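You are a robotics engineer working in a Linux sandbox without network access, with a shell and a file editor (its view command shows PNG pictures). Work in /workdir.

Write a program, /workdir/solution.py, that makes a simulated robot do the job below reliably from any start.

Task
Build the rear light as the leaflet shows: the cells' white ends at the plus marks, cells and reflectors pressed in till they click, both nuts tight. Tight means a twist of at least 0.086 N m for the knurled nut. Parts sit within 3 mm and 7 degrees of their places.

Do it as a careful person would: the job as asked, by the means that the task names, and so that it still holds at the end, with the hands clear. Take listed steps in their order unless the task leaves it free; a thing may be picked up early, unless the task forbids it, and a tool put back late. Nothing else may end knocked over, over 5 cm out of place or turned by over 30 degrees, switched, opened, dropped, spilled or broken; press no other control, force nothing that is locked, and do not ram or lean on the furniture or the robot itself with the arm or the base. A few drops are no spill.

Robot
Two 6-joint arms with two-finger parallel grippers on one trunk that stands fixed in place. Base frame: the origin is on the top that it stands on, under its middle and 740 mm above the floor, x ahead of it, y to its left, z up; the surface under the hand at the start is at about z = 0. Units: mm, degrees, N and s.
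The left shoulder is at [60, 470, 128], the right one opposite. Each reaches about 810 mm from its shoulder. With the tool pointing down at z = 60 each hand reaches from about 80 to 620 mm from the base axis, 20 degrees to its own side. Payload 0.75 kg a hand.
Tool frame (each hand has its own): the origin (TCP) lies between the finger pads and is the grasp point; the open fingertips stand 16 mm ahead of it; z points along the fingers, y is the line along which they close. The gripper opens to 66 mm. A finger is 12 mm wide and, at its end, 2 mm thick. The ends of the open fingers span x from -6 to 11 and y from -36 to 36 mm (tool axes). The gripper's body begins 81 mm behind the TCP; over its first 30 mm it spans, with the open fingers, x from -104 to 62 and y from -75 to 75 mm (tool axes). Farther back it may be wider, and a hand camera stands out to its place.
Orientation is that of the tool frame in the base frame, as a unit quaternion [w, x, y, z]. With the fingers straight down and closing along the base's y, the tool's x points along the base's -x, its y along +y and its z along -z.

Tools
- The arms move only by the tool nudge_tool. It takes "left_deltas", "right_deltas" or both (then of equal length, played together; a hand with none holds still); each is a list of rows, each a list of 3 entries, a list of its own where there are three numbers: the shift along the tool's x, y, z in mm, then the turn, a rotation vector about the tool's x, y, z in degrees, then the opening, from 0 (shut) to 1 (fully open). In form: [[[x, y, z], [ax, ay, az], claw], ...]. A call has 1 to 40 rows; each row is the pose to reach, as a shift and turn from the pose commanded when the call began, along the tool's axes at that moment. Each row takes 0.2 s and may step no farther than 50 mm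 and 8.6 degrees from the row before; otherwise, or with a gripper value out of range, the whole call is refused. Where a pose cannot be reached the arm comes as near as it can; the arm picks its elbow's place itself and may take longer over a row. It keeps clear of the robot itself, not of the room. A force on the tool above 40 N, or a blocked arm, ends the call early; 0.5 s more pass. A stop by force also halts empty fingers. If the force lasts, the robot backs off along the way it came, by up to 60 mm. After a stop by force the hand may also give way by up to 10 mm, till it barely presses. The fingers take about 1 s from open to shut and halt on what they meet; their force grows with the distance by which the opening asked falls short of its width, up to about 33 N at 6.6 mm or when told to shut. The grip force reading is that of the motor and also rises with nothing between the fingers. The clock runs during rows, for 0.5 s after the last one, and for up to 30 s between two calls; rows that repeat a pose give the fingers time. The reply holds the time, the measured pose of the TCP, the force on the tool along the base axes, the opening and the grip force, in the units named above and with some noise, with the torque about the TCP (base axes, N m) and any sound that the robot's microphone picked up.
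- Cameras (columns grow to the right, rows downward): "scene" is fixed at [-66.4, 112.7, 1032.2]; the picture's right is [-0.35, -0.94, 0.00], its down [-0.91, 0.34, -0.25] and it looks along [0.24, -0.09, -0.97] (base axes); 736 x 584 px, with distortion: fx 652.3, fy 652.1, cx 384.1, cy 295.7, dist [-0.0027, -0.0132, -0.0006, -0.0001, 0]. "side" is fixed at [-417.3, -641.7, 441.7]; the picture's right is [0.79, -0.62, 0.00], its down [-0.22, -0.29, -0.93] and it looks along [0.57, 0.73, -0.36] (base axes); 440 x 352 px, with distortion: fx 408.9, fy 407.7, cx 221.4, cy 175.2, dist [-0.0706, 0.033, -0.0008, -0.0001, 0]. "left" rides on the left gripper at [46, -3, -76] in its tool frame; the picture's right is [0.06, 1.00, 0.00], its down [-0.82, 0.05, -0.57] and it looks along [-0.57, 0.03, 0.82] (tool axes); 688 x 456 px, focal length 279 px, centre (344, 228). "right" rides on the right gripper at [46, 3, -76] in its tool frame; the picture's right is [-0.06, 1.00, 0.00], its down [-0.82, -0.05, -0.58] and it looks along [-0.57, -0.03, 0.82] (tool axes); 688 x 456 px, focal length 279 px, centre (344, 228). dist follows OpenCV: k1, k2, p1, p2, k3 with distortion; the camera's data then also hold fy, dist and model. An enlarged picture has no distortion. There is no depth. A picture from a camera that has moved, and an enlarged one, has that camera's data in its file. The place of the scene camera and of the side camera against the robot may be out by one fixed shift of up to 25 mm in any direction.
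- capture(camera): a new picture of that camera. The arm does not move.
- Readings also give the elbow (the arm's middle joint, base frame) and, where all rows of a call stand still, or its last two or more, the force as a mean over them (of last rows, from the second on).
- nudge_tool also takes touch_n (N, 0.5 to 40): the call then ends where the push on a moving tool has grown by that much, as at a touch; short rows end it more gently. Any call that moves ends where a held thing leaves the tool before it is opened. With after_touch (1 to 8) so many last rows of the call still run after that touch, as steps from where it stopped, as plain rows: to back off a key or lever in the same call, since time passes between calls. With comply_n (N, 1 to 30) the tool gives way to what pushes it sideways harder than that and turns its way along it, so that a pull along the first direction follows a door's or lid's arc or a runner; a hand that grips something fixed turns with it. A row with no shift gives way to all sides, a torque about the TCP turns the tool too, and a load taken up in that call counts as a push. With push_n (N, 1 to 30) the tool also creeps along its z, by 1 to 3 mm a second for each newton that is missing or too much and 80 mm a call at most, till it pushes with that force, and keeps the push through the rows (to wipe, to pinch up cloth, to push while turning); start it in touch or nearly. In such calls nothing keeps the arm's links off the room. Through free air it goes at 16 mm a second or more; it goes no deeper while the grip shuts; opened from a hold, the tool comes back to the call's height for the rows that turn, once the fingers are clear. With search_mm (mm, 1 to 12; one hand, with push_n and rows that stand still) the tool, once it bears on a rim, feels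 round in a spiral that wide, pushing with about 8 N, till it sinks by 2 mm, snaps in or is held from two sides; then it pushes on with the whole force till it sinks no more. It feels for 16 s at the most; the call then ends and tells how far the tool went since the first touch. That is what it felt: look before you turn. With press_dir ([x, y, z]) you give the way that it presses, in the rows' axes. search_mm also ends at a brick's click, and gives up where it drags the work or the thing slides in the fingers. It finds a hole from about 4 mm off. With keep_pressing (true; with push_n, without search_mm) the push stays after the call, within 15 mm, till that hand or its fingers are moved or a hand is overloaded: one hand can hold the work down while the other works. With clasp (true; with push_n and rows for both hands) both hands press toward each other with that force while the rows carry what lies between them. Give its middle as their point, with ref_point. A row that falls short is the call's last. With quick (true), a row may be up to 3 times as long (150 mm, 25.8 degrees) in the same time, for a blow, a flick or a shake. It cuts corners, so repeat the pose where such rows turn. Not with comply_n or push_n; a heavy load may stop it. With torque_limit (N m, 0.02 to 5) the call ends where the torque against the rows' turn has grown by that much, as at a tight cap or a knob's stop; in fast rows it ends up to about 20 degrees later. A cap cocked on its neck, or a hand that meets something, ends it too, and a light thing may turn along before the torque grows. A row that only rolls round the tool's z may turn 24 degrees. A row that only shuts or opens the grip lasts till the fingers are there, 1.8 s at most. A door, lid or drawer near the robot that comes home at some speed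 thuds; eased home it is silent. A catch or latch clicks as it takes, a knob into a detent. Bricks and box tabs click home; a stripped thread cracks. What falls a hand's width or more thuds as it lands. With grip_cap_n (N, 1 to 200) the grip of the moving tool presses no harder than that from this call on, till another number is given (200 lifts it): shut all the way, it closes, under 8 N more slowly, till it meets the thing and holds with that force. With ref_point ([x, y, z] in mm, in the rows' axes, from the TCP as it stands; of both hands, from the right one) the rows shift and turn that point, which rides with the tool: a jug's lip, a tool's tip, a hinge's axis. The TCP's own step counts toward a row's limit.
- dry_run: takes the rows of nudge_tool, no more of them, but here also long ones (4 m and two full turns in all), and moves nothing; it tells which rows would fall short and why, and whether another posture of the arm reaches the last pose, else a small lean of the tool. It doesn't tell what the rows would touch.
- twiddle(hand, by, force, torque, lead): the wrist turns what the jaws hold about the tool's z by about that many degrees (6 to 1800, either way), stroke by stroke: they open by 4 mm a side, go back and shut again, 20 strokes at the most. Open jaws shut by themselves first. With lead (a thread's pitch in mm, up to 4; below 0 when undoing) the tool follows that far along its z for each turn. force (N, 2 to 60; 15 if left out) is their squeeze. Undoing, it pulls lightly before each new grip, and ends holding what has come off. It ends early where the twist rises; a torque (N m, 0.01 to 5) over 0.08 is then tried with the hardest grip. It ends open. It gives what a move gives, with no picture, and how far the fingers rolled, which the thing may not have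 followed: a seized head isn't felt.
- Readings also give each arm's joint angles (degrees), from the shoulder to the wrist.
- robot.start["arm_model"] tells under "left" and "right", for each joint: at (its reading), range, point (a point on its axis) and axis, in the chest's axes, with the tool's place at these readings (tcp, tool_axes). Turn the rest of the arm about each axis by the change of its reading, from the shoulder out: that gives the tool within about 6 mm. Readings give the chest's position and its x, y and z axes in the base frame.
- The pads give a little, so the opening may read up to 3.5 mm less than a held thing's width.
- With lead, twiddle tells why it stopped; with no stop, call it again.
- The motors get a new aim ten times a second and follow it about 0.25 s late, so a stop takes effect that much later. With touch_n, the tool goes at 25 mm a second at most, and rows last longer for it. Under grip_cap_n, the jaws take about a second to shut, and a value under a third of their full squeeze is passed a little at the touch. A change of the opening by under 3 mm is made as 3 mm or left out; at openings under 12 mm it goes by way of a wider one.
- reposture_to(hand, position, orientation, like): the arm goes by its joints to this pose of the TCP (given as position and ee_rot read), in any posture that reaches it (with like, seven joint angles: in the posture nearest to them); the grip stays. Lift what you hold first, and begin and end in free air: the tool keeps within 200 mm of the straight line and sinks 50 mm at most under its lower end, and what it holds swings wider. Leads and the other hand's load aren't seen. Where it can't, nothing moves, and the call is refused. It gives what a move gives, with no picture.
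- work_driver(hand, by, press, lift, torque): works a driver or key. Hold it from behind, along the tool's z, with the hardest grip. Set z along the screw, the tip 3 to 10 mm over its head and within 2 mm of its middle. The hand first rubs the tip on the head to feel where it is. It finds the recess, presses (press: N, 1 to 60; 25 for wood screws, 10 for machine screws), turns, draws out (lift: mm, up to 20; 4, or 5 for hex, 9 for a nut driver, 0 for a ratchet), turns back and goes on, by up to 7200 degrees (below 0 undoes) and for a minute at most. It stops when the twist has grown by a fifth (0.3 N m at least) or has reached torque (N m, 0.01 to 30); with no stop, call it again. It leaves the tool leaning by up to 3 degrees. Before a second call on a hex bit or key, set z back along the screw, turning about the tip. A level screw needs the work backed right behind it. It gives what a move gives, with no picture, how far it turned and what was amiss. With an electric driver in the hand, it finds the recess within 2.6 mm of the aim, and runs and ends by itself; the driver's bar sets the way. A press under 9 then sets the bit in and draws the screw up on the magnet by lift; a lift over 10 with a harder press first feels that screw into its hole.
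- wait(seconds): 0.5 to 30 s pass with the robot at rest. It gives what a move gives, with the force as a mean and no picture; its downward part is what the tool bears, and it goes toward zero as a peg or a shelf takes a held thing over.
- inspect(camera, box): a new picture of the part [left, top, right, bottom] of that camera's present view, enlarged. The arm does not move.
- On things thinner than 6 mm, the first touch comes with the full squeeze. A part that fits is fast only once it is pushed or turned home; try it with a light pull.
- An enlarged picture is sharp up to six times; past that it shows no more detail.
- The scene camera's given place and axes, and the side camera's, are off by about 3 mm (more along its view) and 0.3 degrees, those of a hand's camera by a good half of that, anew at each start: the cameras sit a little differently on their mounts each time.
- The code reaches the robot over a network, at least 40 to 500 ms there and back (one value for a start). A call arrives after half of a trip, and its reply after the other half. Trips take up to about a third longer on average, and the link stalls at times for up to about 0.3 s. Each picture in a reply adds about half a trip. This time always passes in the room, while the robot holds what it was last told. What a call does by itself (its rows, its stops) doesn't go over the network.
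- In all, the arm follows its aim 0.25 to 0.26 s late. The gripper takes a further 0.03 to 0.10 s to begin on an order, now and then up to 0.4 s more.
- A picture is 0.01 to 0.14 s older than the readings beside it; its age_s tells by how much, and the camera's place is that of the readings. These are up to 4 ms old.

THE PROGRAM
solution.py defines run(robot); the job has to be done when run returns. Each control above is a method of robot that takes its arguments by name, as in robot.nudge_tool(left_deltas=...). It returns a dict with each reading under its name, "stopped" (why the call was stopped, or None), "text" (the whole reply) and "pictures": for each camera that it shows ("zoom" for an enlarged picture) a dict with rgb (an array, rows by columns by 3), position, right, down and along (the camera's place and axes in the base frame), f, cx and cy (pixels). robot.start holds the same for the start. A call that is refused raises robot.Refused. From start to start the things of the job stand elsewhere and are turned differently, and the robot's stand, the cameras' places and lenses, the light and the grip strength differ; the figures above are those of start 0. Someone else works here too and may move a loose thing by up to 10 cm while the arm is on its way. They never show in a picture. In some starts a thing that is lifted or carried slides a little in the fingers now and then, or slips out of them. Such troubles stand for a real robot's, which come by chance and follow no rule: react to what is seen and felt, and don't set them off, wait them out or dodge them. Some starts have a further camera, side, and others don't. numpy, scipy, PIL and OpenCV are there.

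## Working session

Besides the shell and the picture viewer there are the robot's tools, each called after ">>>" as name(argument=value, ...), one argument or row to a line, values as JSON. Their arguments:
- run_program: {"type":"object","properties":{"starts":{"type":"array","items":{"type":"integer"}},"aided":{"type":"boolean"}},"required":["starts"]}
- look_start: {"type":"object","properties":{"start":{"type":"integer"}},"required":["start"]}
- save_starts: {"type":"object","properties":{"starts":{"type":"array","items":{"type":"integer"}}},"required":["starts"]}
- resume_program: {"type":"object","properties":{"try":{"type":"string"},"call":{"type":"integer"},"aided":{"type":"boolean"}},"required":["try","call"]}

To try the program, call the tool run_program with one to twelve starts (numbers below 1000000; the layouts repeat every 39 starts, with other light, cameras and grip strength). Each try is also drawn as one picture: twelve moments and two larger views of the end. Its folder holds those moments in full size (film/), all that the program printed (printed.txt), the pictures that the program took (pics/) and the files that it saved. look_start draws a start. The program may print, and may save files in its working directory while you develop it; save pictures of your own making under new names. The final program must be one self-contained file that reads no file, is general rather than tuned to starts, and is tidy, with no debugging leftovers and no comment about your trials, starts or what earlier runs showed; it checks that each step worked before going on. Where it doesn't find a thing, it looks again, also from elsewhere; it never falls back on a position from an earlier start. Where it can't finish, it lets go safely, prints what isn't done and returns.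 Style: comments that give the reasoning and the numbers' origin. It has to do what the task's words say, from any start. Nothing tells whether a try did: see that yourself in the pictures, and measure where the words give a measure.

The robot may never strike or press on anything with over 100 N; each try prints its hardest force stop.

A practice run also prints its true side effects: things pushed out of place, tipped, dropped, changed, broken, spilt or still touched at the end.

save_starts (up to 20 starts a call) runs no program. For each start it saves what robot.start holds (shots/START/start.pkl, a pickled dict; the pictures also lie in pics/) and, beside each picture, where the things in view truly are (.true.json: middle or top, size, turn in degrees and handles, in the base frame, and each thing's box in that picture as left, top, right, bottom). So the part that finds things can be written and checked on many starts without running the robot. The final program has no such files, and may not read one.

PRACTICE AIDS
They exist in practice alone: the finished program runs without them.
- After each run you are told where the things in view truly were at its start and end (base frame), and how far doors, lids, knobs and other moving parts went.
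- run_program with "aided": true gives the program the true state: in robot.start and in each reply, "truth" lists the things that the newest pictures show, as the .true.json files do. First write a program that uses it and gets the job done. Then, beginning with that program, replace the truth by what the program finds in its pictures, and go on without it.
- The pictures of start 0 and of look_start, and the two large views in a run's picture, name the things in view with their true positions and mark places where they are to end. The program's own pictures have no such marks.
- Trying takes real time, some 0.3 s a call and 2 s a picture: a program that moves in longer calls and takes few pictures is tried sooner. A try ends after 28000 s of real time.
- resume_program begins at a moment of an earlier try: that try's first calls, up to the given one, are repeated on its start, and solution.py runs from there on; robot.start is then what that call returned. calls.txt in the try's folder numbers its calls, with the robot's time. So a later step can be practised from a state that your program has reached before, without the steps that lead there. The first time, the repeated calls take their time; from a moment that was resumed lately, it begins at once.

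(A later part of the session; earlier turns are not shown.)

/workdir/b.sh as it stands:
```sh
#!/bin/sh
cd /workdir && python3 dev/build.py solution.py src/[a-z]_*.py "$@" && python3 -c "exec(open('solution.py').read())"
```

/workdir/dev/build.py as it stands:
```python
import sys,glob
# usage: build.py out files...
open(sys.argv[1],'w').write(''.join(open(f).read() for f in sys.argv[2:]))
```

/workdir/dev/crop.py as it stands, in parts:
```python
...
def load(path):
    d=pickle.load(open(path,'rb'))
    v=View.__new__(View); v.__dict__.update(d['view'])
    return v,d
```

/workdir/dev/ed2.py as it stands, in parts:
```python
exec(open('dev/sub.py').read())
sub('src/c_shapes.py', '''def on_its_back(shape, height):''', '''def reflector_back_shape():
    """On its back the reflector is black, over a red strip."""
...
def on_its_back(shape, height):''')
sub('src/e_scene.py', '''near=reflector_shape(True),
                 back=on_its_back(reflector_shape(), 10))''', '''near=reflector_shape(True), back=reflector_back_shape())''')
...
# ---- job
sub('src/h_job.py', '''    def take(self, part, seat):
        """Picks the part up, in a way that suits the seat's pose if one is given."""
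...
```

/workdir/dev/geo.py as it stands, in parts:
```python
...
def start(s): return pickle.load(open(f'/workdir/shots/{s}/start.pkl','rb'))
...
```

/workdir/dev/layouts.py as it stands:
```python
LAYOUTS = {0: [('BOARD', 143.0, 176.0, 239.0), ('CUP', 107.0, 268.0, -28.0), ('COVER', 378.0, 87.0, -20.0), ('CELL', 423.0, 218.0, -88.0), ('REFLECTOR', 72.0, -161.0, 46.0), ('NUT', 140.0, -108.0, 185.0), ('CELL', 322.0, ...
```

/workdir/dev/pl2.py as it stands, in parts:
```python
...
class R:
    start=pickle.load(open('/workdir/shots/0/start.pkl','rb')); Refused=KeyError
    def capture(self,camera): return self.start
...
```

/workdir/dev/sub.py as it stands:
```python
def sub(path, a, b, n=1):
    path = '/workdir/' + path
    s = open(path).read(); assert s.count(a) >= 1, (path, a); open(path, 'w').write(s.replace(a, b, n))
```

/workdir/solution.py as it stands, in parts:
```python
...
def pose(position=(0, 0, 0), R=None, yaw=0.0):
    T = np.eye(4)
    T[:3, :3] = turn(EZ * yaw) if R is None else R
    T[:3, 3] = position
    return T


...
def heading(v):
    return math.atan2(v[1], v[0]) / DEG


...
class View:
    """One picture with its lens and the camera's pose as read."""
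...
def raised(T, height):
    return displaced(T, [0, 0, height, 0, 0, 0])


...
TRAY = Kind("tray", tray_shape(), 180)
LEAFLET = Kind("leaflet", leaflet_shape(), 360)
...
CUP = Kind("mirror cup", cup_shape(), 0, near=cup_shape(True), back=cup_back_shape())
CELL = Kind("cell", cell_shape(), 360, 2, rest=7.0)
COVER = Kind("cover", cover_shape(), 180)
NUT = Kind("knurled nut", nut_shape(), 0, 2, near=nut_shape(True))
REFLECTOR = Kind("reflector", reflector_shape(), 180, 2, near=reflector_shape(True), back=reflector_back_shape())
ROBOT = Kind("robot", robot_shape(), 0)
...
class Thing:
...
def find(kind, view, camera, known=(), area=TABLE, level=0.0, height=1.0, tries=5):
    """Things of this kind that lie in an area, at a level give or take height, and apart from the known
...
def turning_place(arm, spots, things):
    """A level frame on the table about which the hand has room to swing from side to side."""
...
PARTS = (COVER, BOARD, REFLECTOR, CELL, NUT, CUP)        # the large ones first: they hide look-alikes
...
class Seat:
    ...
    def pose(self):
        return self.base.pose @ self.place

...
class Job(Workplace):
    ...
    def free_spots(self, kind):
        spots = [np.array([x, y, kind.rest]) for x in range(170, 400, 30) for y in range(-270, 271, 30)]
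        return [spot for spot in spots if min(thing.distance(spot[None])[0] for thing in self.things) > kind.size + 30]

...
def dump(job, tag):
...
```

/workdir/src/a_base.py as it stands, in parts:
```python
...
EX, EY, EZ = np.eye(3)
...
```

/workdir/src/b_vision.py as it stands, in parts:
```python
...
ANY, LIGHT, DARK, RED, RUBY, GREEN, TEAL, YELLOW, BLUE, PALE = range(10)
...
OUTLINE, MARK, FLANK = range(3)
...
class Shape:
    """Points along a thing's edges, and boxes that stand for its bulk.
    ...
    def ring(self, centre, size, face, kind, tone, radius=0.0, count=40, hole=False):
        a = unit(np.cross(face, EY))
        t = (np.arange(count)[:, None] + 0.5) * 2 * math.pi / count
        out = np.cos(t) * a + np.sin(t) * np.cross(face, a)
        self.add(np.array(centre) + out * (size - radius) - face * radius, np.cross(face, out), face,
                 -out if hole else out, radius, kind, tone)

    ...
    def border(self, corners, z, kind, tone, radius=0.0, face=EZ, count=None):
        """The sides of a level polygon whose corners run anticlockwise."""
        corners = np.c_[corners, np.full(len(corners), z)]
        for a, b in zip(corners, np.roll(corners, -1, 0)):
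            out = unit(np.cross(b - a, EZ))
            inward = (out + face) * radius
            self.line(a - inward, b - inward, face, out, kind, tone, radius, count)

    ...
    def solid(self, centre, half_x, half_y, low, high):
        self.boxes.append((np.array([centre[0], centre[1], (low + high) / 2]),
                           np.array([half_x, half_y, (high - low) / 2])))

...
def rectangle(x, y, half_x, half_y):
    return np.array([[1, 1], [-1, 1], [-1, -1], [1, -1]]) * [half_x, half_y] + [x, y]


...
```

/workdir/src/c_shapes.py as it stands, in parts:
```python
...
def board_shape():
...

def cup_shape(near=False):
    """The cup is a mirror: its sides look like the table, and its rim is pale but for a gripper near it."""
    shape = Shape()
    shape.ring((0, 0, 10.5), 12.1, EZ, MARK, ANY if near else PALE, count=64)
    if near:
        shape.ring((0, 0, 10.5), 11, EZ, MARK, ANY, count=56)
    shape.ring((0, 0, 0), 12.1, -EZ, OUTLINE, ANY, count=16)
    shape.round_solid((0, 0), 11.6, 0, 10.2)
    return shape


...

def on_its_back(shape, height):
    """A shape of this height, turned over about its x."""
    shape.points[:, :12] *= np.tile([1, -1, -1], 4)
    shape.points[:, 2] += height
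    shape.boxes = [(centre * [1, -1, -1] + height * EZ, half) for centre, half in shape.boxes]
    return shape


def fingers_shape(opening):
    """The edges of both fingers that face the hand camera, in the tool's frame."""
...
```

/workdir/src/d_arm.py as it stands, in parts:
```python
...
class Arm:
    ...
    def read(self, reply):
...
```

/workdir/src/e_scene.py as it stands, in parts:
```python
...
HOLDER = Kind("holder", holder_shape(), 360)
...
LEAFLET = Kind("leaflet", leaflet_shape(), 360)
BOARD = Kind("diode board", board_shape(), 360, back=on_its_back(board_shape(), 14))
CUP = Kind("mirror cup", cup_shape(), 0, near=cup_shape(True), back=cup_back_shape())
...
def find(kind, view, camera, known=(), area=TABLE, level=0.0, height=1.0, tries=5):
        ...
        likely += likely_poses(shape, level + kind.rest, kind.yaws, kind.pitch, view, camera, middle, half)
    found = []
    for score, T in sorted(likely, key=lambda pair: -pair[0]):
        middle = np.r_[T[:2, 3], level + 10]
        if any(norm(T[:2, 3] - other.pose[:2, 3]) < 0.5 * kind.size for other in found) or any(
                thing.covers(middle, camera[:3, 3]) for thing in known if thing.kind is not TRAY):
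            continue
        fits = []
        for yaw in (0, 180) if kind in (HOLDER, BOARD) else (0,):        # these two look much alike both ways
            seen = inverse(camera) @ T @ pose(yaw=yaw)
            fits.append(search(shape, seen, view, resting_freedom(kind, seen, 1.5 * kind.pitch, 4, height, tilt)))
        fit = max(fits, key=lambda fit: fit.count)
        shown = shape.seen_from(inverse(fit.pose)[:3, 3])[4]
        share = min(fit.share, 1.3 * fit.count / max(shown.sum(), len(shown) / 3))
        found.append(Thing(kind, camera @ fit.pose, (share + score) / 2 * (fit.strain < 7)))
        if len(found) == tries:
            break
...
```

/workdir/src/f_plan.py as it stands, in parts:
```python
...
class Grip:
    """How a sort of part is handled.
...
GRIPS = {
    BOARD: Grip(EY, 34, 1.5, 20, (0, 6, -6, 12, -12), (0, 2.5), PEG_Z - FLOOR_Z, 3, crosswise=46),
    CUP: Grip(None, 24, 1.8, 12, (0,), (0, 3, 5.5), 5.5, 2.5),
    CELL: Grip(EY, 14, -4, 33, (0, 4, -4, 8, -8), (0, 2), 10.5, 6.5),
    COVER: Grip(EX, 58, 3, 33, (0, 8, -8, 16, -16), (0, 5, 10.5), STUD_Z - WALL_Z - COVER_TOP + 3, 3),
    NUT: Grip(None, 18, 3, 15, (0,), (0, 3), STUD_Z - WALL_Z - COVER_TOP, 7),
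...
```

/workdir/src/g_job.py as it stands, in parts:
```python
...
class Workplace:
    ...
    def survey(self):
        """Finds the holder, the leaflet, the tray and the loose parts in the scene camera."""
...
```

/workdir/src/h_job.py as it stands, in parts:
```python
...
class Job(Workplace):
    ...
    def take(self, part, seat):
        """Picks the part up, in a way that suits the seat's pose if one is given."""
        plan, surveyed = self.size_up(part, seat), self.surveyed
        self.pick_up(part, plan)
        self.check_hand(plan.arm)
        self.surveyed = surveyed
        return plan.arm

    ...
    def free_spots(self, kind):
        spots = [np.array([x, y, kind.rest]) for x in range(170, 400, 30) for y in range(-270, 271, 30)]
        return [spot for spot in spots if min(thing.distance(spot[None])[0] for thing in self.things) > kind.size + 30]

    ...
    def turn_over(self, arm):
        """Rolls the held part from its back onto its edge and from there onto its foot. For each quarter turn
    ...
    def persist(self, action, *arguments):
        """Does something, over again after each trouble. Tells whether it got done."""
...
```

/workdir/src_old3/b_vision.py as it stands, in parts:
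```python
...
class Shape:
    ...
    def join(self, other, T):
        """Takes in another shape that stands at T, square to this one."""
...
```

View /workdir/dev/a.png

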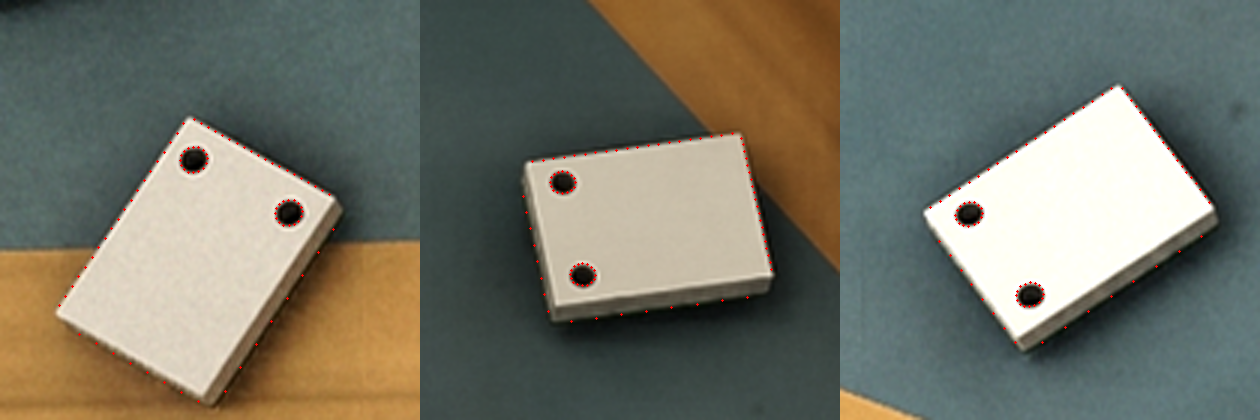

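```bash
cd /workdir && python3 - <<'E'
exec(open('dev/sub.py').read())
sub('src/c_shapes.py', '''def on_its_back(shape, height):
    """A shape of this height, turned over about its x."""
    shape.points[:, :12] *= np.tile([1, -1, -1], 4)
    shape.points[:, 2] += height
    shape.boxes = [(centre * [1, -1, -1] + height * EZ, half) for centre, half in shape.boxes]
    return shape


''', '')
sub('src/c_shapes.py', '''def cup_shape(near=False):''', '''def board_back_shape():
    """On its back the board stands on its diode, and shows bare metal with two holes."""
    shape = Shape()
    outline = rectangle(0, 0, 23, 17)
    shape.border(outline, 14, OUTLINE, PALE, 0.4, count=20)
    shape.border(outline, 5.4, OUTLINE, ANY, 0.35, -EZ, count=8)
    for s in (1, -1):
        shape.ring((16, 11 * s, 14), 2.6, EZ, MARK, LIGHT, count=16, hole=True)
    shape.solid((0, 0), 23, 17, 5.4, 13.8)
    shape.points = np.vstack([shape.points, np.zeros(15)])       # the diode's tip, which it is set down on
    return shape


def cup_shape(near=False):''')
sub('src/e_scene.py', 'back=on_its_back(board_shape(), 14))', 'back=board_back_shape())')
sub('src/e_scene.py', 'for yaw in (0, 180) if kind in (HOLDER, BOARD) else (0,):        # these two look much alike both ways',
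 'for yaw in (0, 180) if kind.upright in (HOLDER, BOARD) else (0,):        # these look much alike both ways')
E
cat dev/layouts.py; sed -n 1,40p dev/plantest.py; ls shots | tr '\n' ' '
```

```text
LAYOUTS = {0: [('BOARD', 143.0, 176.0, 239.0), ('CUP', 107.0, 268.0, -28.0), ('COVER', 378.0, 87.0, -20.0), ('CELL', 423.0, 218.0, -88.0), ('REFLECTOR', 72.0, -161.0, 46.0), ('NUT', 140.0, -108.0, 185.0), ('CELL', 322.0, 277.0, -10.0), ('REFLECTOR', 75.0, -329.0, 132.0), ('NUT', 256.0, -170.0, 170.0)], 1: [('BOARD', 103.0, 253.0, 143.0), ('CUP', 328.0, 351.0, 269.0), ('COVER', 293.0, -103.0, -13.0), ('CELL', 369.0, 57.0, 52.0), ('REFLECTOR', 52.0, -264.0, 68.0), ('NUT', 69.0, -170.0, 149.0), ('CELL', 101.0, 127.0, 188.0), ('REFLECTOR', 162.0, -319.0, -86.0), ('NUT', 126.0, -125.0, 44.0)], 2: [('BOARD', 429.0, 39.0, 101.0), ('CUP', 235.0, 299.0, 70.0), ('COVER', 406.0, -202.0, -36.0), ('CELL', 382.0, 134.0, 184.0), ('REFLECTOR', 239.0, -115.0, 79.0), ('NUT', 222.0, -51.0, 160.0), ('CELL', 288.0, 188.0, 85.0), ('REFLECTOR', 282.0, -415.0, -1.0), ('NUT', 123.0, -63.0, 182.0)], 3: [('BOARD', 346.0, 37.0, 35.0), ('CUP', 240.0, 216.0, -85.0), ('COVER', 384.0, -92.0, -47.0), ('CELL', 298.0, 227.0, 53.0), ('REFLECTOR', 366.0, -208.0, 159.0), ('NUT', 71.0, -153.0, 29.0), ('CELL', 386.0, 124.0, -82.0), ('REFLECTOR', 281.0, -327.0, 3.0), ('NUT', 81.0, -208.0, -32.0)], 4: [('BOARD', 431.0, 346.0, 246.0), ('CUP', 410.0, -80.0, 13.0), ('COVER', 432.0, -315.0, 212.0), ('CELL', 428.0, 159.0, -72.0), ('REFLECTOR', 135.0, -314.0, 152.0), ('NUT', 133.0, 46.0, 60.0), ('CELL', 327.0, 163.0, -87.0), ('REFLECTOR', 292.0, -251.0, 229.0), ('NUT', 115.0, -74.0, -64.0)], 5: [('BOARD', 61.0, -161.0, 76.0), ('CUP', 172.0, -18.0, 200.0), ('COVER', 371.0, -207.0, -9.0), ('CELL', 334.0, 123.0, -65.0), ('REFLECTOR',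 149.0, -309.0, -86.0), ('NUT', 77.0, -25.0, 250.0), ('CELL', 381.0, -15.0, -70.0), ('REFLECTOR', 290.0, -336.0, 222.0), ('NUT', 196.0, -211.0, 60.0)], 6: [('BOARD', 362.0, 51.0, -73.0), ('CUP', 380.0, 414.0, 155.0), ('COVER', 290.0, -239.0, -60.0), ('CELL', 458.0, 333.0, 139.0), ('REFLECTOR', 132.0, -147.0, -70.0), ('NUT', 171.0, -47.0, -15.0), ('CELL', 500.0, 209.0, 13.0), ('REFLECTOR', 57.0, -297.0, 208.0), ('NUT', 311.0, -124.0, -57.0)], 7: [('BOARD', 226.0, 240.0, 90.0), ('CUP', 333.0, 154.0, -60.0), ('COVER', 313.0, -299.0, -71.0), ('CELL', 471.0, 323.0, 240.0), ('REFLECTOR', 105.0, -319.0, 26.0), ('NUT', 199.0, -98.0, 117.0), ('CELL', 439.0, 200.0, 183.0), ('REFLECTOR', 293.0, -433.0, 166.0), ('NUT', 356.0, -172.0, 181.0)], 8: [('BOARD', 412.0, 199.0, 55.0), ('CUP', 77.0, 51.0, -82.0), ('COVER', 363.0, -200.0, 32.0), ('CELL', 262.0, 196.0, 175.0), ('REFLECTOR', 9.0, -256.0, 126.0), ('NUT', 177.0, -85.0, 180.0), ('CELL', 413.0, 83.0, 127.0), ('REFLECTOR', 193.0, -291.0, 147.0), ('NUT', 157.0, -153.0, 87.0)], 9: [('BOARD', 130.0, 279.0, -90.0), ('CUP', 246.0, 206.0, 44.0), ('COVER', 442.0, -248.0, 254.0), ('CELL', 459.0, 327.0, 240.0), ('REFLECTOR', 175.0, -199.0, 116.0), ('NUT', 311.0, -64.0, 202.0), ('CELL', 379.0, 208.0, 99.0), ('REFLECTOR', 256.0, -345.0, 152.0), ('NUT', 352.0, -108.0, 38.0)], 10: [('BOARD', 129.0, 127.0, 151.0), ('CUP', 162.0, 14.0, -13.0), ('COVER', 391.0, -287.0, 265.0), ('CELL', 538.0, 184.0, 209.0), ('REFLECTOR', 24.0, -132.0, -4.0), ('NUT', 396.0, -122.0, 216.0), ('CELL', 277.0, 248.0, -44.0), ('REFLECTOR', 103.0, -220.0, 80.0), ('NUT', 308.0, -168.0, -42.0)], 11: [('BOARD', 162.0, 50.0, -88.0), ('CUP', 210.0, 261.0, 185.0), ('COVER', 394.0, -218.0, 119.0), ('CELL', 261.0, 178.0, 118.0), ('REFLECTOR', 211.0, -178.0, 68.0), ('NUT', 159.0, -53.0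, 107.0), ('CELL', 358.0, 172.0, -62.0), ('REFLECTOR', 177.0, -378.0, -82.0), ('NUT', 208.0, -233.0, 242.0)], 12: [('BOARD', 259.0, -195.0, 204.0), ('CUP', 177.0, 207.0, 58.0), ('COVER', 194.0, -330.0, 212.0), ('CELL', 387.0, 94.0, -4.0), ('REFLECTOR', 331.0, -208.0, 30.0), ('NUT', 374.0, -59.0, -43.0), ('CELL', 438.0, -74.0, 38.0), ('REFLECTOR', 380.0, -294.0, -70.0), ('NUT', 414.0, -199.0, 4.0)], 13: [('BOARD', 412.0, 325.0, 15.0), ('CUP', 206.0, 263.0, 110.0), ('COVER', 357.0, -239.0, -28.0), ('CELL', 181.0, 189.0, 40.0), ('REFLECTOR', 178.0, -193.0, 223.0), ('NUT', 257.0, -77.0, 73.0), ('CELL', 274.0, 195.0, -50.0), ('REFLECTOR', 239.0, -292.0, 80.0), ('NUT', 123.0, -113.0, 226.0)], 14: [('BOARD', 378.0, 171.0, 45.0), ('CUP', 288.0, 374.0, 195.0), ('COVER', 345.0, -262.0, -12.0), ('CELL', 172.0, 250.0, -58.0), ('REFLECTOR', 3.0, -200.0, 32.0), ('NUT', 257.0, -161.0, 85.0), ('CELL', 365.0, 86.0, 207.0), ('REFLECTOR', 175.0, -308.0, 38.0), ('NUT', 224.0, -109.0, -2.0)], 15: [('BOARD', -1.0, 208.0, -70.0), ('CUP', 222.0, 213.0, 95.0), ('COVER', 300.0, 25.0, 167.0), ('CELL', 331.0, 267.0, 179.0), ('REFLECTOR', 208.0, -163.0, 261.0), ('NUT', 88.0, -78.0, 34.0), ('CELL', 118.0, 210.0, 67.0), ('REFLECTOR', 105.0, -168.0, 18.0), ('NUT', 134.0, -56.0, 194.0)], 16: [('BOARD', 421.0, -77.0, -66.0), ('CUP', 233.0, -42.0, 215.0), ('COVER', 347.0, -212.0, 255.0), ('CELL', 171.0, 202.0, 103.0), ('REFLECTOR', 311.0, -297.0, -5.0), ('NUT', 197.0, -181.0, 194.0), ('CELL', 407.0, 52.0, 211.0), ('REFLECTOR', 328.0, -431.0, 268.0), ('NUT', 75.0, -214.0, 148.0)], 17: [('BOARD', 209.0, 232.0, -39.0), ('CUP', 102.0, 178.0, 202.0), ('COVER', 356.0, 0.0, 190.0), ('CELL', 311.0, 241.0, 219.0), ('REFLECTOR', 43.0, -226.0, 189.0), ('NUT', 102.0, -192.0, 105.0), ('CELL', 226.0, 114.0, -83.0), ('REFLECTOR',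 217.0, -487.0, 93.0), ('NUT', 200.0, -223.0, 0.0)], 18: [('BOARD', 156.0, 170.0, -29.0), ('CUP', 171.0, 276.0, -17.0), ('COVER', 388.0, -53.0, 144.0), ('CELL', 402.0, 378.0, 73.0), ('REFLECTOR', 223.0, -168.0, -3.0), ('NUT', 161.0, 32.0, 46.0), ('CELL', 369.0, 128.0, -71.0), ('REFLECTOR', 285.0, -231.0, 181.0), ('NUT', 60.0, -85.0, 205.0)], 19: [('BOARD', 111.0, 219.0, 183.0), ('CUP', 328.0, -20.0, 43.0), ('COVER', 342.0, -173.0, -11.0), ('CELL', 474.0, 134.0, -45.0), ('REFLECTOR', 66.0, -255.0, 146.0), ('NUT', 256.0, -225.0, -6.0), ('CELL', 341.0, 137.0, -9.0), ('REFLECTOR', 353.0, -351.0, 64.0), ('NUT', 45.0, -148.0, -25.0)], 20: [('BOARD', 222.0, -23.0, -79.0), ('CUP', 379.0, 68.0, 212.0), ('COVER', 383.0, -181.0, 112.0), ('CELL', 253.0, 247.0, 138.0), ('REFLECTOR', 225.0, -188.0, 191.0), ('NUT', 83.0, 13.0, 103.0), ('CELL', 434.0, 161.0, 31.0), ('REFLECTOR', 242.0, -315.0, -19.0), ('NUT', 141.0, -210.0, 154.0)], 21: [('BOARD', 394.0, 149.0, 202.0), ('CUP', 221.0, 131.0, 248.0), ('COVER', 377.0, -215.0, 194.0), ('CELL', 176.0, 232.0, 163.0), ('REFLECTOR', 47.0, -286.0, 147.0), ('NUT', 200.0, -40.0, 113.0), ('CELL', 324.0, 179.0, 206.0), ('REFLECTOR', 346.0, -406.0, 192.0), ('NUT', 140.0, -99.0, -65.0)], 22: [('BOARD', 332.0, -15.0, 136.0), ('CUP', 50.0, 131.0, 91.0), ('COVER', 315.0, -219.0, -4.0), ('CELL', 306.0, 114.0, -62.0), ('REFLECTOR', 25.0, -241.0, 80.0), ('NUT', 144.0, -93.0, -34.0), ('CELL', 345.0, 182.0, 236.0), ('REFLECTOR', 160.0, -343.0, -83.0), ('NUT', 94.0, -177.0, 256.0)], 23: [('BOARD', 413.0, 96.0, 130.0), ('CUP', 345.0, 168.0, -80.0), ('COVER', 353.0, -218.0, 135.0), ('CELL', 571.0, 191.0, 1.0), ('REFLECTOR', 51.0, -224.0, 133.0), ('NUT', 268.0, -114.0, 194.0), ('CELL', 466.0, 193.0, 173.0), ('REFLECTOR', 156.0, -321.0, 25.0), ('NUT', 183.0, -135.0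, 96.0)], 24: [('BOARD', 247.0, -88.0, 255.0), ('CUP', 266.0, 411.0, 235.0), ('COVER', 393.0, -203.0, 159.0), ('CELL', 134.0, 213.0, -11.0), ('REFLECTOR', 216.0, -171.0, 266.0), ('NUT', 128.0, -68.0, 18.0), ('CELL', 176.0, 143.0, -10.0), ('REFLECTOR', 195.0, -263.0, 93.0), ('NUT', 128.0, -145.0, 55.0)], 25: [('BOARD', 327.0, 299.0, 168.0), ('CUP', 96.0, 195.0, 226.0), ('COVER', 351.0, -148.0, 143.0), ('CELL', 432.0, 236.0, -84.0), ('REFLECTOR', 115.0, -223.0, -29.0), ('NUT', 170.0, -67.0, 15.0), ('CELL', 244.0, 162.0, 37.0), ('REFLECTOR', 158.0, -342.0, 71.0), ('NUT', 275.0, -309.0, 98.0)], 26: [('BOARD', 198.0, 196.0, 0.0), ('CUP', 382.0, 297.0, 69.0), ('COVER', 377.0, -330.0, 157.0), ('CELL', 262.0, 231.0, -76.0), ('REFLECTOR', 37.0, -194.0, 28.0), ('NUT', 294.0, -132.0, 46.0), ('CELL', 231.0, 123.0, 179.0), ('REFLECTOR', 212.0, -353.0, 66.0), ('NUT', 190.0, -156.0, 98.0)], 27: [('BOARD', 182.0, 291.0, 236.0), ('CUP', 54.0, 122.0, 225.0), ('COVER', 366.0, -57.0, -42.0), ('CELL', 425.0, 312.0, 198.0), ('REFLECTOR', 111.0, -311.0, 72.0), ('NUT', 221.0, -125.0, 95.0), ('CELL', 411.0, 280.0, 140.0), ('REFLECTOR', 41.0, -330.0, -26.0), ('NUT', 202.0, -63.0, -57.0)], 28: [('BOARD', 146.0, 294.0, 156.0), ('CUP', 114.0, 154.0, 11.0), ('COVER', 206.0, -254.0, 193.0), ('CELL', 407.0, 275.0, 127.0), ('REFLECTOR', 145.0, -65.0, 171.0), ('NUT', 86.0, 40.0, -27.0), ('CELL', 291.0, 190.0, 90.0), ('REFLECTOR', 113.0, -216.0, 112.0), ('NUT', 62.0, -124.0, 24.0)], 29: [('BOARD', 122.0, 79.0, 241.0), ('CUP', 337.0, 59.0, 263.0), ('COVER', 363.0, -202.0, -3.0), ('CELL', 246.0, 292.0, 173.0), ('REFLECTOR', 294.0, -357.0, 119.0), ('NUT', 143.0, -61.0, 11.0), ('CELL', 392.0, 97.0, -6.0), ('REFLECTOR', 223.0, -461.0, 182.0), ('NUT', 266.0, -272.0, 127.0)], 30: [('BOARD', 302.0, 326.0, 213.0),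 ('CUP', 129.0, 175.0, 87.0), ('COVER', 267.0, -221.0, 159.0), ('CELL', 184.0, 165.0, 234.0), ('REFLECTOR', 106.0, -235.0, 26.0), ('NUT', 79.0, -175.0, 65.0), ('CELL', 301.0, 172.0, 250.0), ('REFLECTOR', 23.0, -321.0, 64.0), ('NUT', 122.0, -122.0, -39.0)], 31: [('BOARD', 339.0, -77.0, 73.0), ('CUP', 486.0, 210.0, 132.0), ('COVER', 336.0, -376.0, 7.0), ('CELL', 446.0, 140.0, 10.0), ('REFLECTOR', 126.0, -325.0, 263.0), ('NUT', 201.0, -186.0, -79.0), ('CELL', 389.0, 39.0, 95.0), ('REFLECTOR', 208.0, -444.0, 100.0), ('NUT', 123.0, -213.0, 138.0)], 32: [('BOARD', 199.0, 235.0, 64.0), ('CUP', 304.0, 369.0, 158.0), ('COVER', 334.0, -319.0, 211.0), ('CELL', 192.0, 158.0, 44.0), ('REFLECTOR', 55.0, -168.0, 85.0), ('NUT', 174.0, -83.0, -46.0), ('CELL', 391.0, 36.0, 28.0), ('REFLECTOR', 230.0, -401.0, -25.0), ('NUT', 290.0, -194.0, 25.0)], 33: [('BOARD', 318.0, 150.0, 179.0), ('CUP', 281.0, 253.0, 134.0), ('COVER', 326.0, -260.0, -62.0), ('CELL', 415.0, 305.0, 180.0), ('REFLECTOR', 85.0, -242.0, 217.0), ('NUT', 207.0, -68.0, 107.0), ('CELL', 377.0, 167.0, 260.0), ('REFLECTOR', 207.0, -370.0, 223.0), ('NUT', 285.0, -105.0, 10.0)], 34: [('BOARD', 368.0, 52.0, 54.0), ('CUP', 244.0, 299.0, 210.0), ('COVER', 301.0, -337.0, 121.0), ('CELL', 299.0, 153.0, 208.0), ('REFLECTOR', 35.0, -207.0, -34.0), ('NUT', 303.0, -173.0, -62.0), ('CELL', 371.0, 127.0, 64.0), ('REFLECTOR', 108.0, -329.0, 117.0), ('NUT', 235.0, -215.0, -68.0)], 35: [('BOARD', 401.0, 55.0, 150.0), ('CUP', 215.0, 359.0, 64.0), ('COVER', 296.0, -146.0, 113.0), ('CELL', 417.0, 206.0, -77.0), ('REFLECTOR', 27.0, -149.0, 161.0), ('NUT', 167.0, -23.0, -15.0), ('CELL', 363.0, 134.0, 38.0), ('REFLECTOR', 285.0, -326.0, 52.0), ('NUT', 144.0, -116.0, 178.0)], 36: [('BOARD', 252.0, 161.0, 212.0), ('CUP', 261.0, 255.0, 71.0), ('COVER',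 325.0, -174.0, 82.0), ('CELL', 415.0, 134.0, 186.0), ('REFLECTOR', 178.0, -263.0, 172.0), ('NUT', 186.0, -71.0, 112.0), ('CELL', 436.0, -32.0, 39.0), ('REFLECTOR', 119.0, -326.0, 248.0), ('NUT', 96.0, -106.0, 221.0)], 37: [('BOARD', 466.0, -6.0, 84.0), ('CUP', 230.0, 192.0, 197.0), ('COVER', 339.0, -246.0, 234.0), ('CELL', 480.0, 242.0, -22.0), ('REFLECTOR', 133.0, -205.0, -40.0), ('NUT', 211.0, -161.0, 103.0), ('CELL', 435.0, 181.0, 235.0), ('REFLECTOR', 124.0, -329.0, -48.0), ('NUT', 144.0, -97.0, 21.0)], 38: [('BOARD', 407.0, -35.0, 148.0), ('CUP', 184.0, 324.0, -90.0), ('COVER', 336.0, -189.0, -4.0), ('CELL', 444.0, 315.0, 200.0), ('REFLECTOR', 408.0, -354.0, -49.0), ('NUT', 238.0, -143.0, -76.0), ('CELL', 363.0, 188.0, 235.0), ('REFLECTOR', 268.0, -444.0, 217.0), ('NUT', 272.0, -284.0, 212.0)]}
def run(robot):
    robot = Proxy(robot)
    job = Job(robot)
    for arm in job.arms: job.park(arm)
    def test(tag, kind, x, y, yaw, others=()):
        part = Thing(kind, pose((x, y, kind.rest), yaw=yaw)); n = DBG["calls"]
        p = best_grasp(job.arms, part, [job.fixed[0], *others], None, job.allowed)
        if DBG["calls"] - n > 3 or p.cost > 8: print(tag, kind.name, round(x), round(y), round(yaw), "cost %.1f" % p.cost, "calls", DBG["calls"] - n, p.arm and p.arm.name, flush=True)
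    for s, things in LAYOUTS.items():
        ths = [Thing(globals()[k], pose((x, y, globals()[k].rest), yaw=yaw)) for k, x, y, yaw in things]
        for t in ths:
            if ROBOT.shape.distance(t.pose[None, :3, 3])[0] < 150:
                p = t.pose[:2, 3]; toward = unit(min((-p, shoulder(np.sign(p[1]))[:2] - p), key=norm))
                order = [BOARD, CUP, CELL, COVER, NUT, REFLECTOR]
                test(f"L{s}", t.kind, *(p + 8 * toward), heading(t.pose[:3, 0]), [o for o in ths if o is not t and order.index(o.kind) >= order.index(t.kind)])
    for kind, r in ((REFLECTOR, 135), (BOARD, 150), (COVER, 180), (NUT, 130), (CELL, 145)):
        for yaw in (0, 45, 90, 135) if kind.period else (0,):
            test("foot", kind, 60 + r * math.cos(60 * DEG), -470 + r * math.sin(60 * DEG), 60 + yaw)
0 1 10 11 12 13 14 15 16 17 18 19 2 20 21 22 23 24 25 26 27 28 29 3 30 31 32 33 34 35 36 37 38 39 4 5 6 7 8 9 
```

```bash
cd /workdir && python3 - <<'E'
exec(open('dev/sub.py').read())
sub('src/c_shapes.py', '''    shape.solid((0, 0), 23, 17, 5.4, 13.8)
    shape.points = np.vstack([shape.points, np.zeros(15)])       # the diode's tip, which it is set down on
''', '''    shape.ring((0, 0, 0), 3, -EZ, OUTLINE, PALE, count=4)
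    shape.solid((0, 0), 23, 17, 5.4, 13.8)
''')
import json,glob
f=sorted(glob.glob('shots/3/pics/*scene*.true.json'))[0]
d=json.load(open(f))
d = d if isinstance(d,list) else d.get('things',d)
for t in d: print(str(t)[:200])
E
```

```text
{'name': 'diode board', 'centre': [346.0, 37.0, 7.0], 'size': [34.0, 46.0, 14.0], 'yaw': -55.0, 'tilt': 0, 'foot_top_z': [0.0, 14.0], 'box': [319, 220, 354, 259]}
{'name': 'mirror cup', 'centre': [240.0, 216.0, 5.0], 'size': [24.0, 24.0, 10.0], 'yaw': -175.0, 'tilt': 0, 'foot_top_z': [0.0, 11.0], 'box': [183, 273, 202, 291]}
{'name': 'light cover', 'centre': [384.0, -92.0, 11.0], 'size': [144.0, 58.0, 22.0], 'yaw': -137.0, 'tilt': 0, 'foot_top_z': [0.0, 22.0], 'box': [390, 177, 478, 288]}
{'name': 'battery cell', 'centre': [298.0, 227.0, 13.0], 'size': [14.0, 50.0, 14.0], 'yaw': -37.0, 'tilt': 20, 'foot_top_z': [4.0, 22.0], 'box': [179, 227, 210, 257]}
{'name': 'prism reflector', 'centre': [366.0, -208.0, 5.0], 'size': [29.0, 44.0, 10.0], 'yaw': 69.0, 'tilt': 0, 'foot_top_z': [0.0, 10.0], 'box': [494, 245, 529, 283]}
{'name': 'knurled nut', 'centre': [71.0, -153.0, 6.0], 'size': [18.0, 18.0, 11.0], 'yaw': -61.0, 'tilt': 0, 'foot_top_z': [0.0, 11.0], 'box': [419, 459, 433, 474]}
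{'name': 'battery cell', 'centre': [386.0, 124.0, 7.0], 'size': [14.0, 50.0, 14.0], 'yaw': -172.0, 'tilt': 0, 'foot_top_z': [0.0, 14.0], 'box': [265, 191, 300, 203]}
{'name': 'prism reflector', 'centre': [281.0, -327.0, 5.0], 'size': [29.0, 44.0, 10.0], 'yaw': -87.0, 'tilt': 0, 'foot_top_z': [0.0, 10.0], 'box': [570, 326, 597, 361]}
{'name': 'knurled nut', 'centre': [81.0, -208.0, 6.0], 'size': [18.0, 18.0, 11.0], 'yaw': -122.0, 'tilt': 0, 'foot_top_z': [0.0, 11.0], 'box': [461, 461, 475, 477]}
{'name': 'rear light leaflet', 'centre': [606.0, -26.0, 133.0], 'size': [420.0, 193.0, 265.0], 'yaw': -90.0, 'tilt': 0, 'foot_top_z': [0.0, 265.0], 'box': [259, -11, 630, 170]}
```

```bash
cd /workdir && ./b.sh && cat > dev/tp1.py <<'E'
__name__ = "x"
exec(open('solution.py').read()); exec(open('dev/layouts.py').read())
import pickle, multiprocessing as mp
def one(s):
    st = pickle.load(open(f'shots/{s}/start.pkl','rb')); v = View(st["pictures"]["scene"])
    f = find(HOLDER, v, v.pose, area=np.array([[60, -200], [440, 200]]), height=15, tries=2)
    T = f[0].pose; cam = raised(v.pose, -T[2,3])
    ths = [Thing(HOLDER, pose((*T[:2, 3], 0), yaw=heading(T[:3, 0])), f[0].quality)]
    for kind in (LEAFLET, TRAY):
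        g = find(kind, v, cam, ths)
        if g and g[0].quality > 0.45: ths.append(g[0])
    return s, [(t.kind.name, t.pose, t.quality) for t in ths]
r = dict(map(one, range(39)))
pickle.dump(r, open('dev/fixed39.pkl','wb'))
print([ (s, [round(float(q),1) for _,_,q in r[s]]) for s in r if len(r[s])<3 or min(q for _,_,q in r[s])<0.55])
E
time python3 dev/tp1.py
```

```text
[(10, [0.8, 0.7, 0.5]), (17, [0.8, 0.5, 0.8]), (21, [0.8, 0.5, 0.8]), (24, [0.7, 0.5, 0.8]), (27, [0.8, 0.5, 0.8]), (33, [0.8, 0.5, 0.8]), (35, [0.8, 0.5, 0.6]), (37, [0.5, 0.8, 0.9])]
real	3m12.775s
user	3m16.734s
sys	0m4.679s
```

```bash
cd /workdir && cat > dev/tp2.py <<'E'
__name__ = "x"
exec(open('solution.py').read()); exec(open('dev/layouts.py').read())
import pickle, time
FIX = pickle.load(open('dev/fixed39.pkl','rb'))
KINDS = {k.name: k for k in (HOLDER, TRAY, LEAFLET, ROBOT, *PARTS)}
class R: start = pickle.load(open('shots/0/start.pkl','rb'))
def job_for(s, after):
    job = Job(R)
    job.fixed += [Thing(KINDS[k], T) for k, T, _ in FIX[s]]; job.holder = job.fixed[1]
    order = [BOARD, CUP, CELL, COVER, NUT, REFLECTOR]
    job.loose = [Thing(globals()[k], pose((x, y, globals()[k].rest), yaw=yaw)) for k, x, y, yaw in LAYOUTS[s] if order.index(globals()[k]) > order.index(after)]
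    return job
if True:
  for kind in (BOARD, REFLECTOR):
    out = []; t0 = time.time()
    for s in range(39):
        job = job_for(s, kind); row = ""
        for arm in job.arms:
            try: F = turning_place(arm, job.free_spots(kind), job.things); row += "+"
            except Trouble: row += "-"
        out.append(row)
    print(kind.name, " ".join(out), round((time.time() - t0) / 78, 1))
E
time python3 dev/tp2.py
```

```text
diode board -+ ++ ++ ++ ++ ++ +- ++ ++ ++ ++ +- ++ +- -+ -+ ++ ++ ++ ++ ++ ++ ++ ++ ++ ++ ++ ++ ++ ++ ++ ++ ++ ++ ++ ++ ++ +- ++ 0.9
reflector ++ ++ ++ ++ ++ ++ ++ ++ ++ ++ ++ ++ ++ ++ ++ ++ ++ ++ ++ ++ ++ ++ ++ ++ ++ ++ ++ ++ ++ ++ ++ ++ ++ ++ ++ ++ ++ ++ ++ 1.9
real	3m35.773s
user	3m34.413s
sys	0m0.047s
```

```bash
cd /workdir && python3 - <<'E'
exec(open('dev/sub.py').read())
sub('src/h_job.py', 'for y in range(-270, 271, 30)]', 'for y in range(-420, 421, 30)]')
E
./b.sh && sed -i 's/for kind in (BOARD, REFLECTOR):/for kind in (BOARD, CUP):/' dev/tp2.py && time python3 dev/tp2.py
```

```text
diode board ++ ++ ++ ++ ++ ++ ++ ++ ++ ++ ++ ++ ++ ++ ++ ++ ++ ++ ++ ++ ++ ++ ++ ++ ++ ++ ++ ++ ++ ++ ++ ++ ++ ++ ++ ++ ++ ++ ++ 1.9
mirror cup ++ ++ ++ ++ ++ ++ ++ ++ ++ ++ ++ ++ ++ ++ ++ ++ ++ ++ ++ ++ ++ ++ ++ ++ ++ ++ ++ ++ ++ ++ ++ ++ ++ ++ ++ ++ ++ ++ ++ 2.7
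real	6m6.033s
user	6m5.218s
sys	0m0.068s
```

```bash
cd /workdir && cat > dev/x_right.py <<'E'
_build = Job.build
def build(self):
    for kind in (BOARD, REFLECTOR, CUP):
        keep = GRIPS[kind]
        if kind is BOARD: GRIPS[kind] = Grip(EX, 46, 1.5, 20, (0,), (0, 2.5), crosswise=34)
        def upset():
            if not self.surveyed: self.survey()
            if any(p.kind is kind.back for p in self.loose): return
            part = min((p for p in self.loose if p.kind is kind), key=lambda p: -p.pose[0, 3])
            self.turn_over(self.take(part, None))
        print("UPSET", kind.name, self.persist(upset)); GRIPS[kind] = keep
    self.survey()
    print("UPSETS DONE", [(t.kind.name, round(float(t.quality), 2)) for t in self.loose])
    _build(self)
Job.build = build
E
cat dev/dbg.py | head -70; ./b.sh dev/dbg.py dev/x_right.py
```

```text
# ---------------- development only ----------------
import pickle, time, builtins, traceback
np.set_printoptions(linewidth=200, suppress=True, precision=2)
DBG = dict(n=0, save=True, verbose=1, calls=0, keep=True, log=[], t0=time.time())
KINDS = {w.name: w for k in (HOLDER, TRAY, LEAFLET, ROBOT, *PARTS) for w in k.ways}
class Proxy:
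    def __init__(self, robot): self._r = robot; self.start = robot.start; self.Refused = robot.Refused
    def __getattr__(self, name):
        f = getattr(self._r, name)
        def call(**kw):
            r = f(**kw); DBG["calls"] += 1
            if "truth" in r: DBG["truth"] = r["truth"]
            if name == "dry_run" and "every row" not in r["text"] and DBG["verbose"] > 1: print("   dry", r["text"][:200])
            return r
        return call
def overlay(shape, T, view, others=()):
    img = (255 * (view.rgb[:, :, ::-1] / 255.) ** .7).astype(np.uint8)
    img[view.clear == 0, 2] = np.maximum(img[view.clear == 0, 2], 60)
    places, pixels, normals, tones = visible_edges(shape, T, view, others)
    if len(places):
        o, q = find_edges(view, pixels, normals, tones, 2)
        for p, a, b in zip(pixels, o, q):
            cv2.circle(img, tuple(np.round(p * 8).astype(int)), 8, (0, 255, 0) if abs(a) < 1.2 and b > .25 else (255, 0, 255), -1, cv2.LINE_AA, 3)
    return img
_search = search
def search(shape, T, view, free, others=()):
    fit = _search(shape, T, view, free, others); views = [view]
    import sys
    who = sys._getframe(1).f_code.co_name
    if who == "sight": who = sys._getframe(2).f_code.co_name
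    if who != "find":
        name = next((k.name.split()[-1] for k in KINDS.values() if k.shape is shape or k.near is shape), "other")
        DBG["n"] += 1
        if DBG["verbose"]: print(f"   [{DBG['n']}] {who} {name} share {fit.share:.2f} n {fit.count} strain {fit.strain:.1f} moved {gap(fit.pose, T)}")
        if DBG["save"]:
            img = overlay(shape, fit.pose, views[0], others)
            cv2.putText(img, f"{DBG['n']} {who} {name} {fit.share:.2f}", (4, 30), 0, .6, (0, 255, 255), 1)
            cv2.imwrite(f"fit{DBG['n']:03d}.jpg", img)
            v = views[0]
            if DBG.get("keep"): pickle.dump(dict(n=DBG["n"], who=who, name=name, pose=fit.pose, prior=T, free=free, share=fit.share, f=v.f, centre=v.centre, cam=v.pose, png=cv2.imencode(".png", np.dstack([v.rgb, v.clear]))[1], others=[(o.boxes, w) for o, w in others], opening=DBG.get("opening"), boxes=list(shape.boxes)), open(f"fit{DBG['n']:03d}.pkl", "wb"))
    return fit
_read = Arm.read
def read(self, reply):
    _read(self, reply); DBG["opening"] = self.opening; DBG["t"] = reply.get("time")
    extra = [l for l in reply.get("text", "").split("\n") if l and not l.startswith(("left_", "right_", "time", "chest", "left joints allow", "right joints allow", "stops so far"))]
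    if reply is not self.robot.start and (extra or reply.get("stopped")): print("   t", reply["time"], "call", DBG["calls"], "REPLY", " / ".join(extra)[:300] or reply.get("stopped"))
    if hasattr(self, "command"): DBG["log"].append((DBG["calls"], self.name, self.in_step, self.command.copy(), self.q.copy(), self.force.copy(), np.array(reply[self.name + "_torque"]), self.opening))
Arm.read = read
_come = Arm.come_down
def come_down(self, T, point, tolerance, tries=6):
    n = DBG["calls"]; ok = _come(self, T, point, tolerance, tries)
    print(f"   come_down {ok} calls {DBG['calls'] - n} miss", np.array(self.miss(T, point)))
    return ok
Arm.come_down = come_down
def rel(T):
    g = inverse(DBG["job"].holder.pose) @ T
    return np.r_[g[:3, 3], g[:2, 2] / DEG, heading(g[:3, 0])]
_send = Arm.send
def send(self, *a, **kw):
    import sys
    f = sys._getframe(1)
    _send(self, *a, **kw)
    if f.f_code.co_name == "lower" and DBG["verbose"]:
        T = inverse(DBG["job"].holder.pose) @ self.tool @ (self.held if self.load else pose(TIP_Z * EZ, DOWN))
        print(f"      lower d {f.f_locals['depth']:.1f} push {f.f_locals['push']}:", "part" if self.load else "tips", T[:3, 3], "tilt", T[:2, 2] / DEG, "yaw %.1f" % heading(T[:3, 0]), "F", self.force, "open", self.opening)
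Arm.send = send
def dump(job, tag):
    things = job.things + [a.load for a in job.arms if a.load and a.load not in job.things]
```

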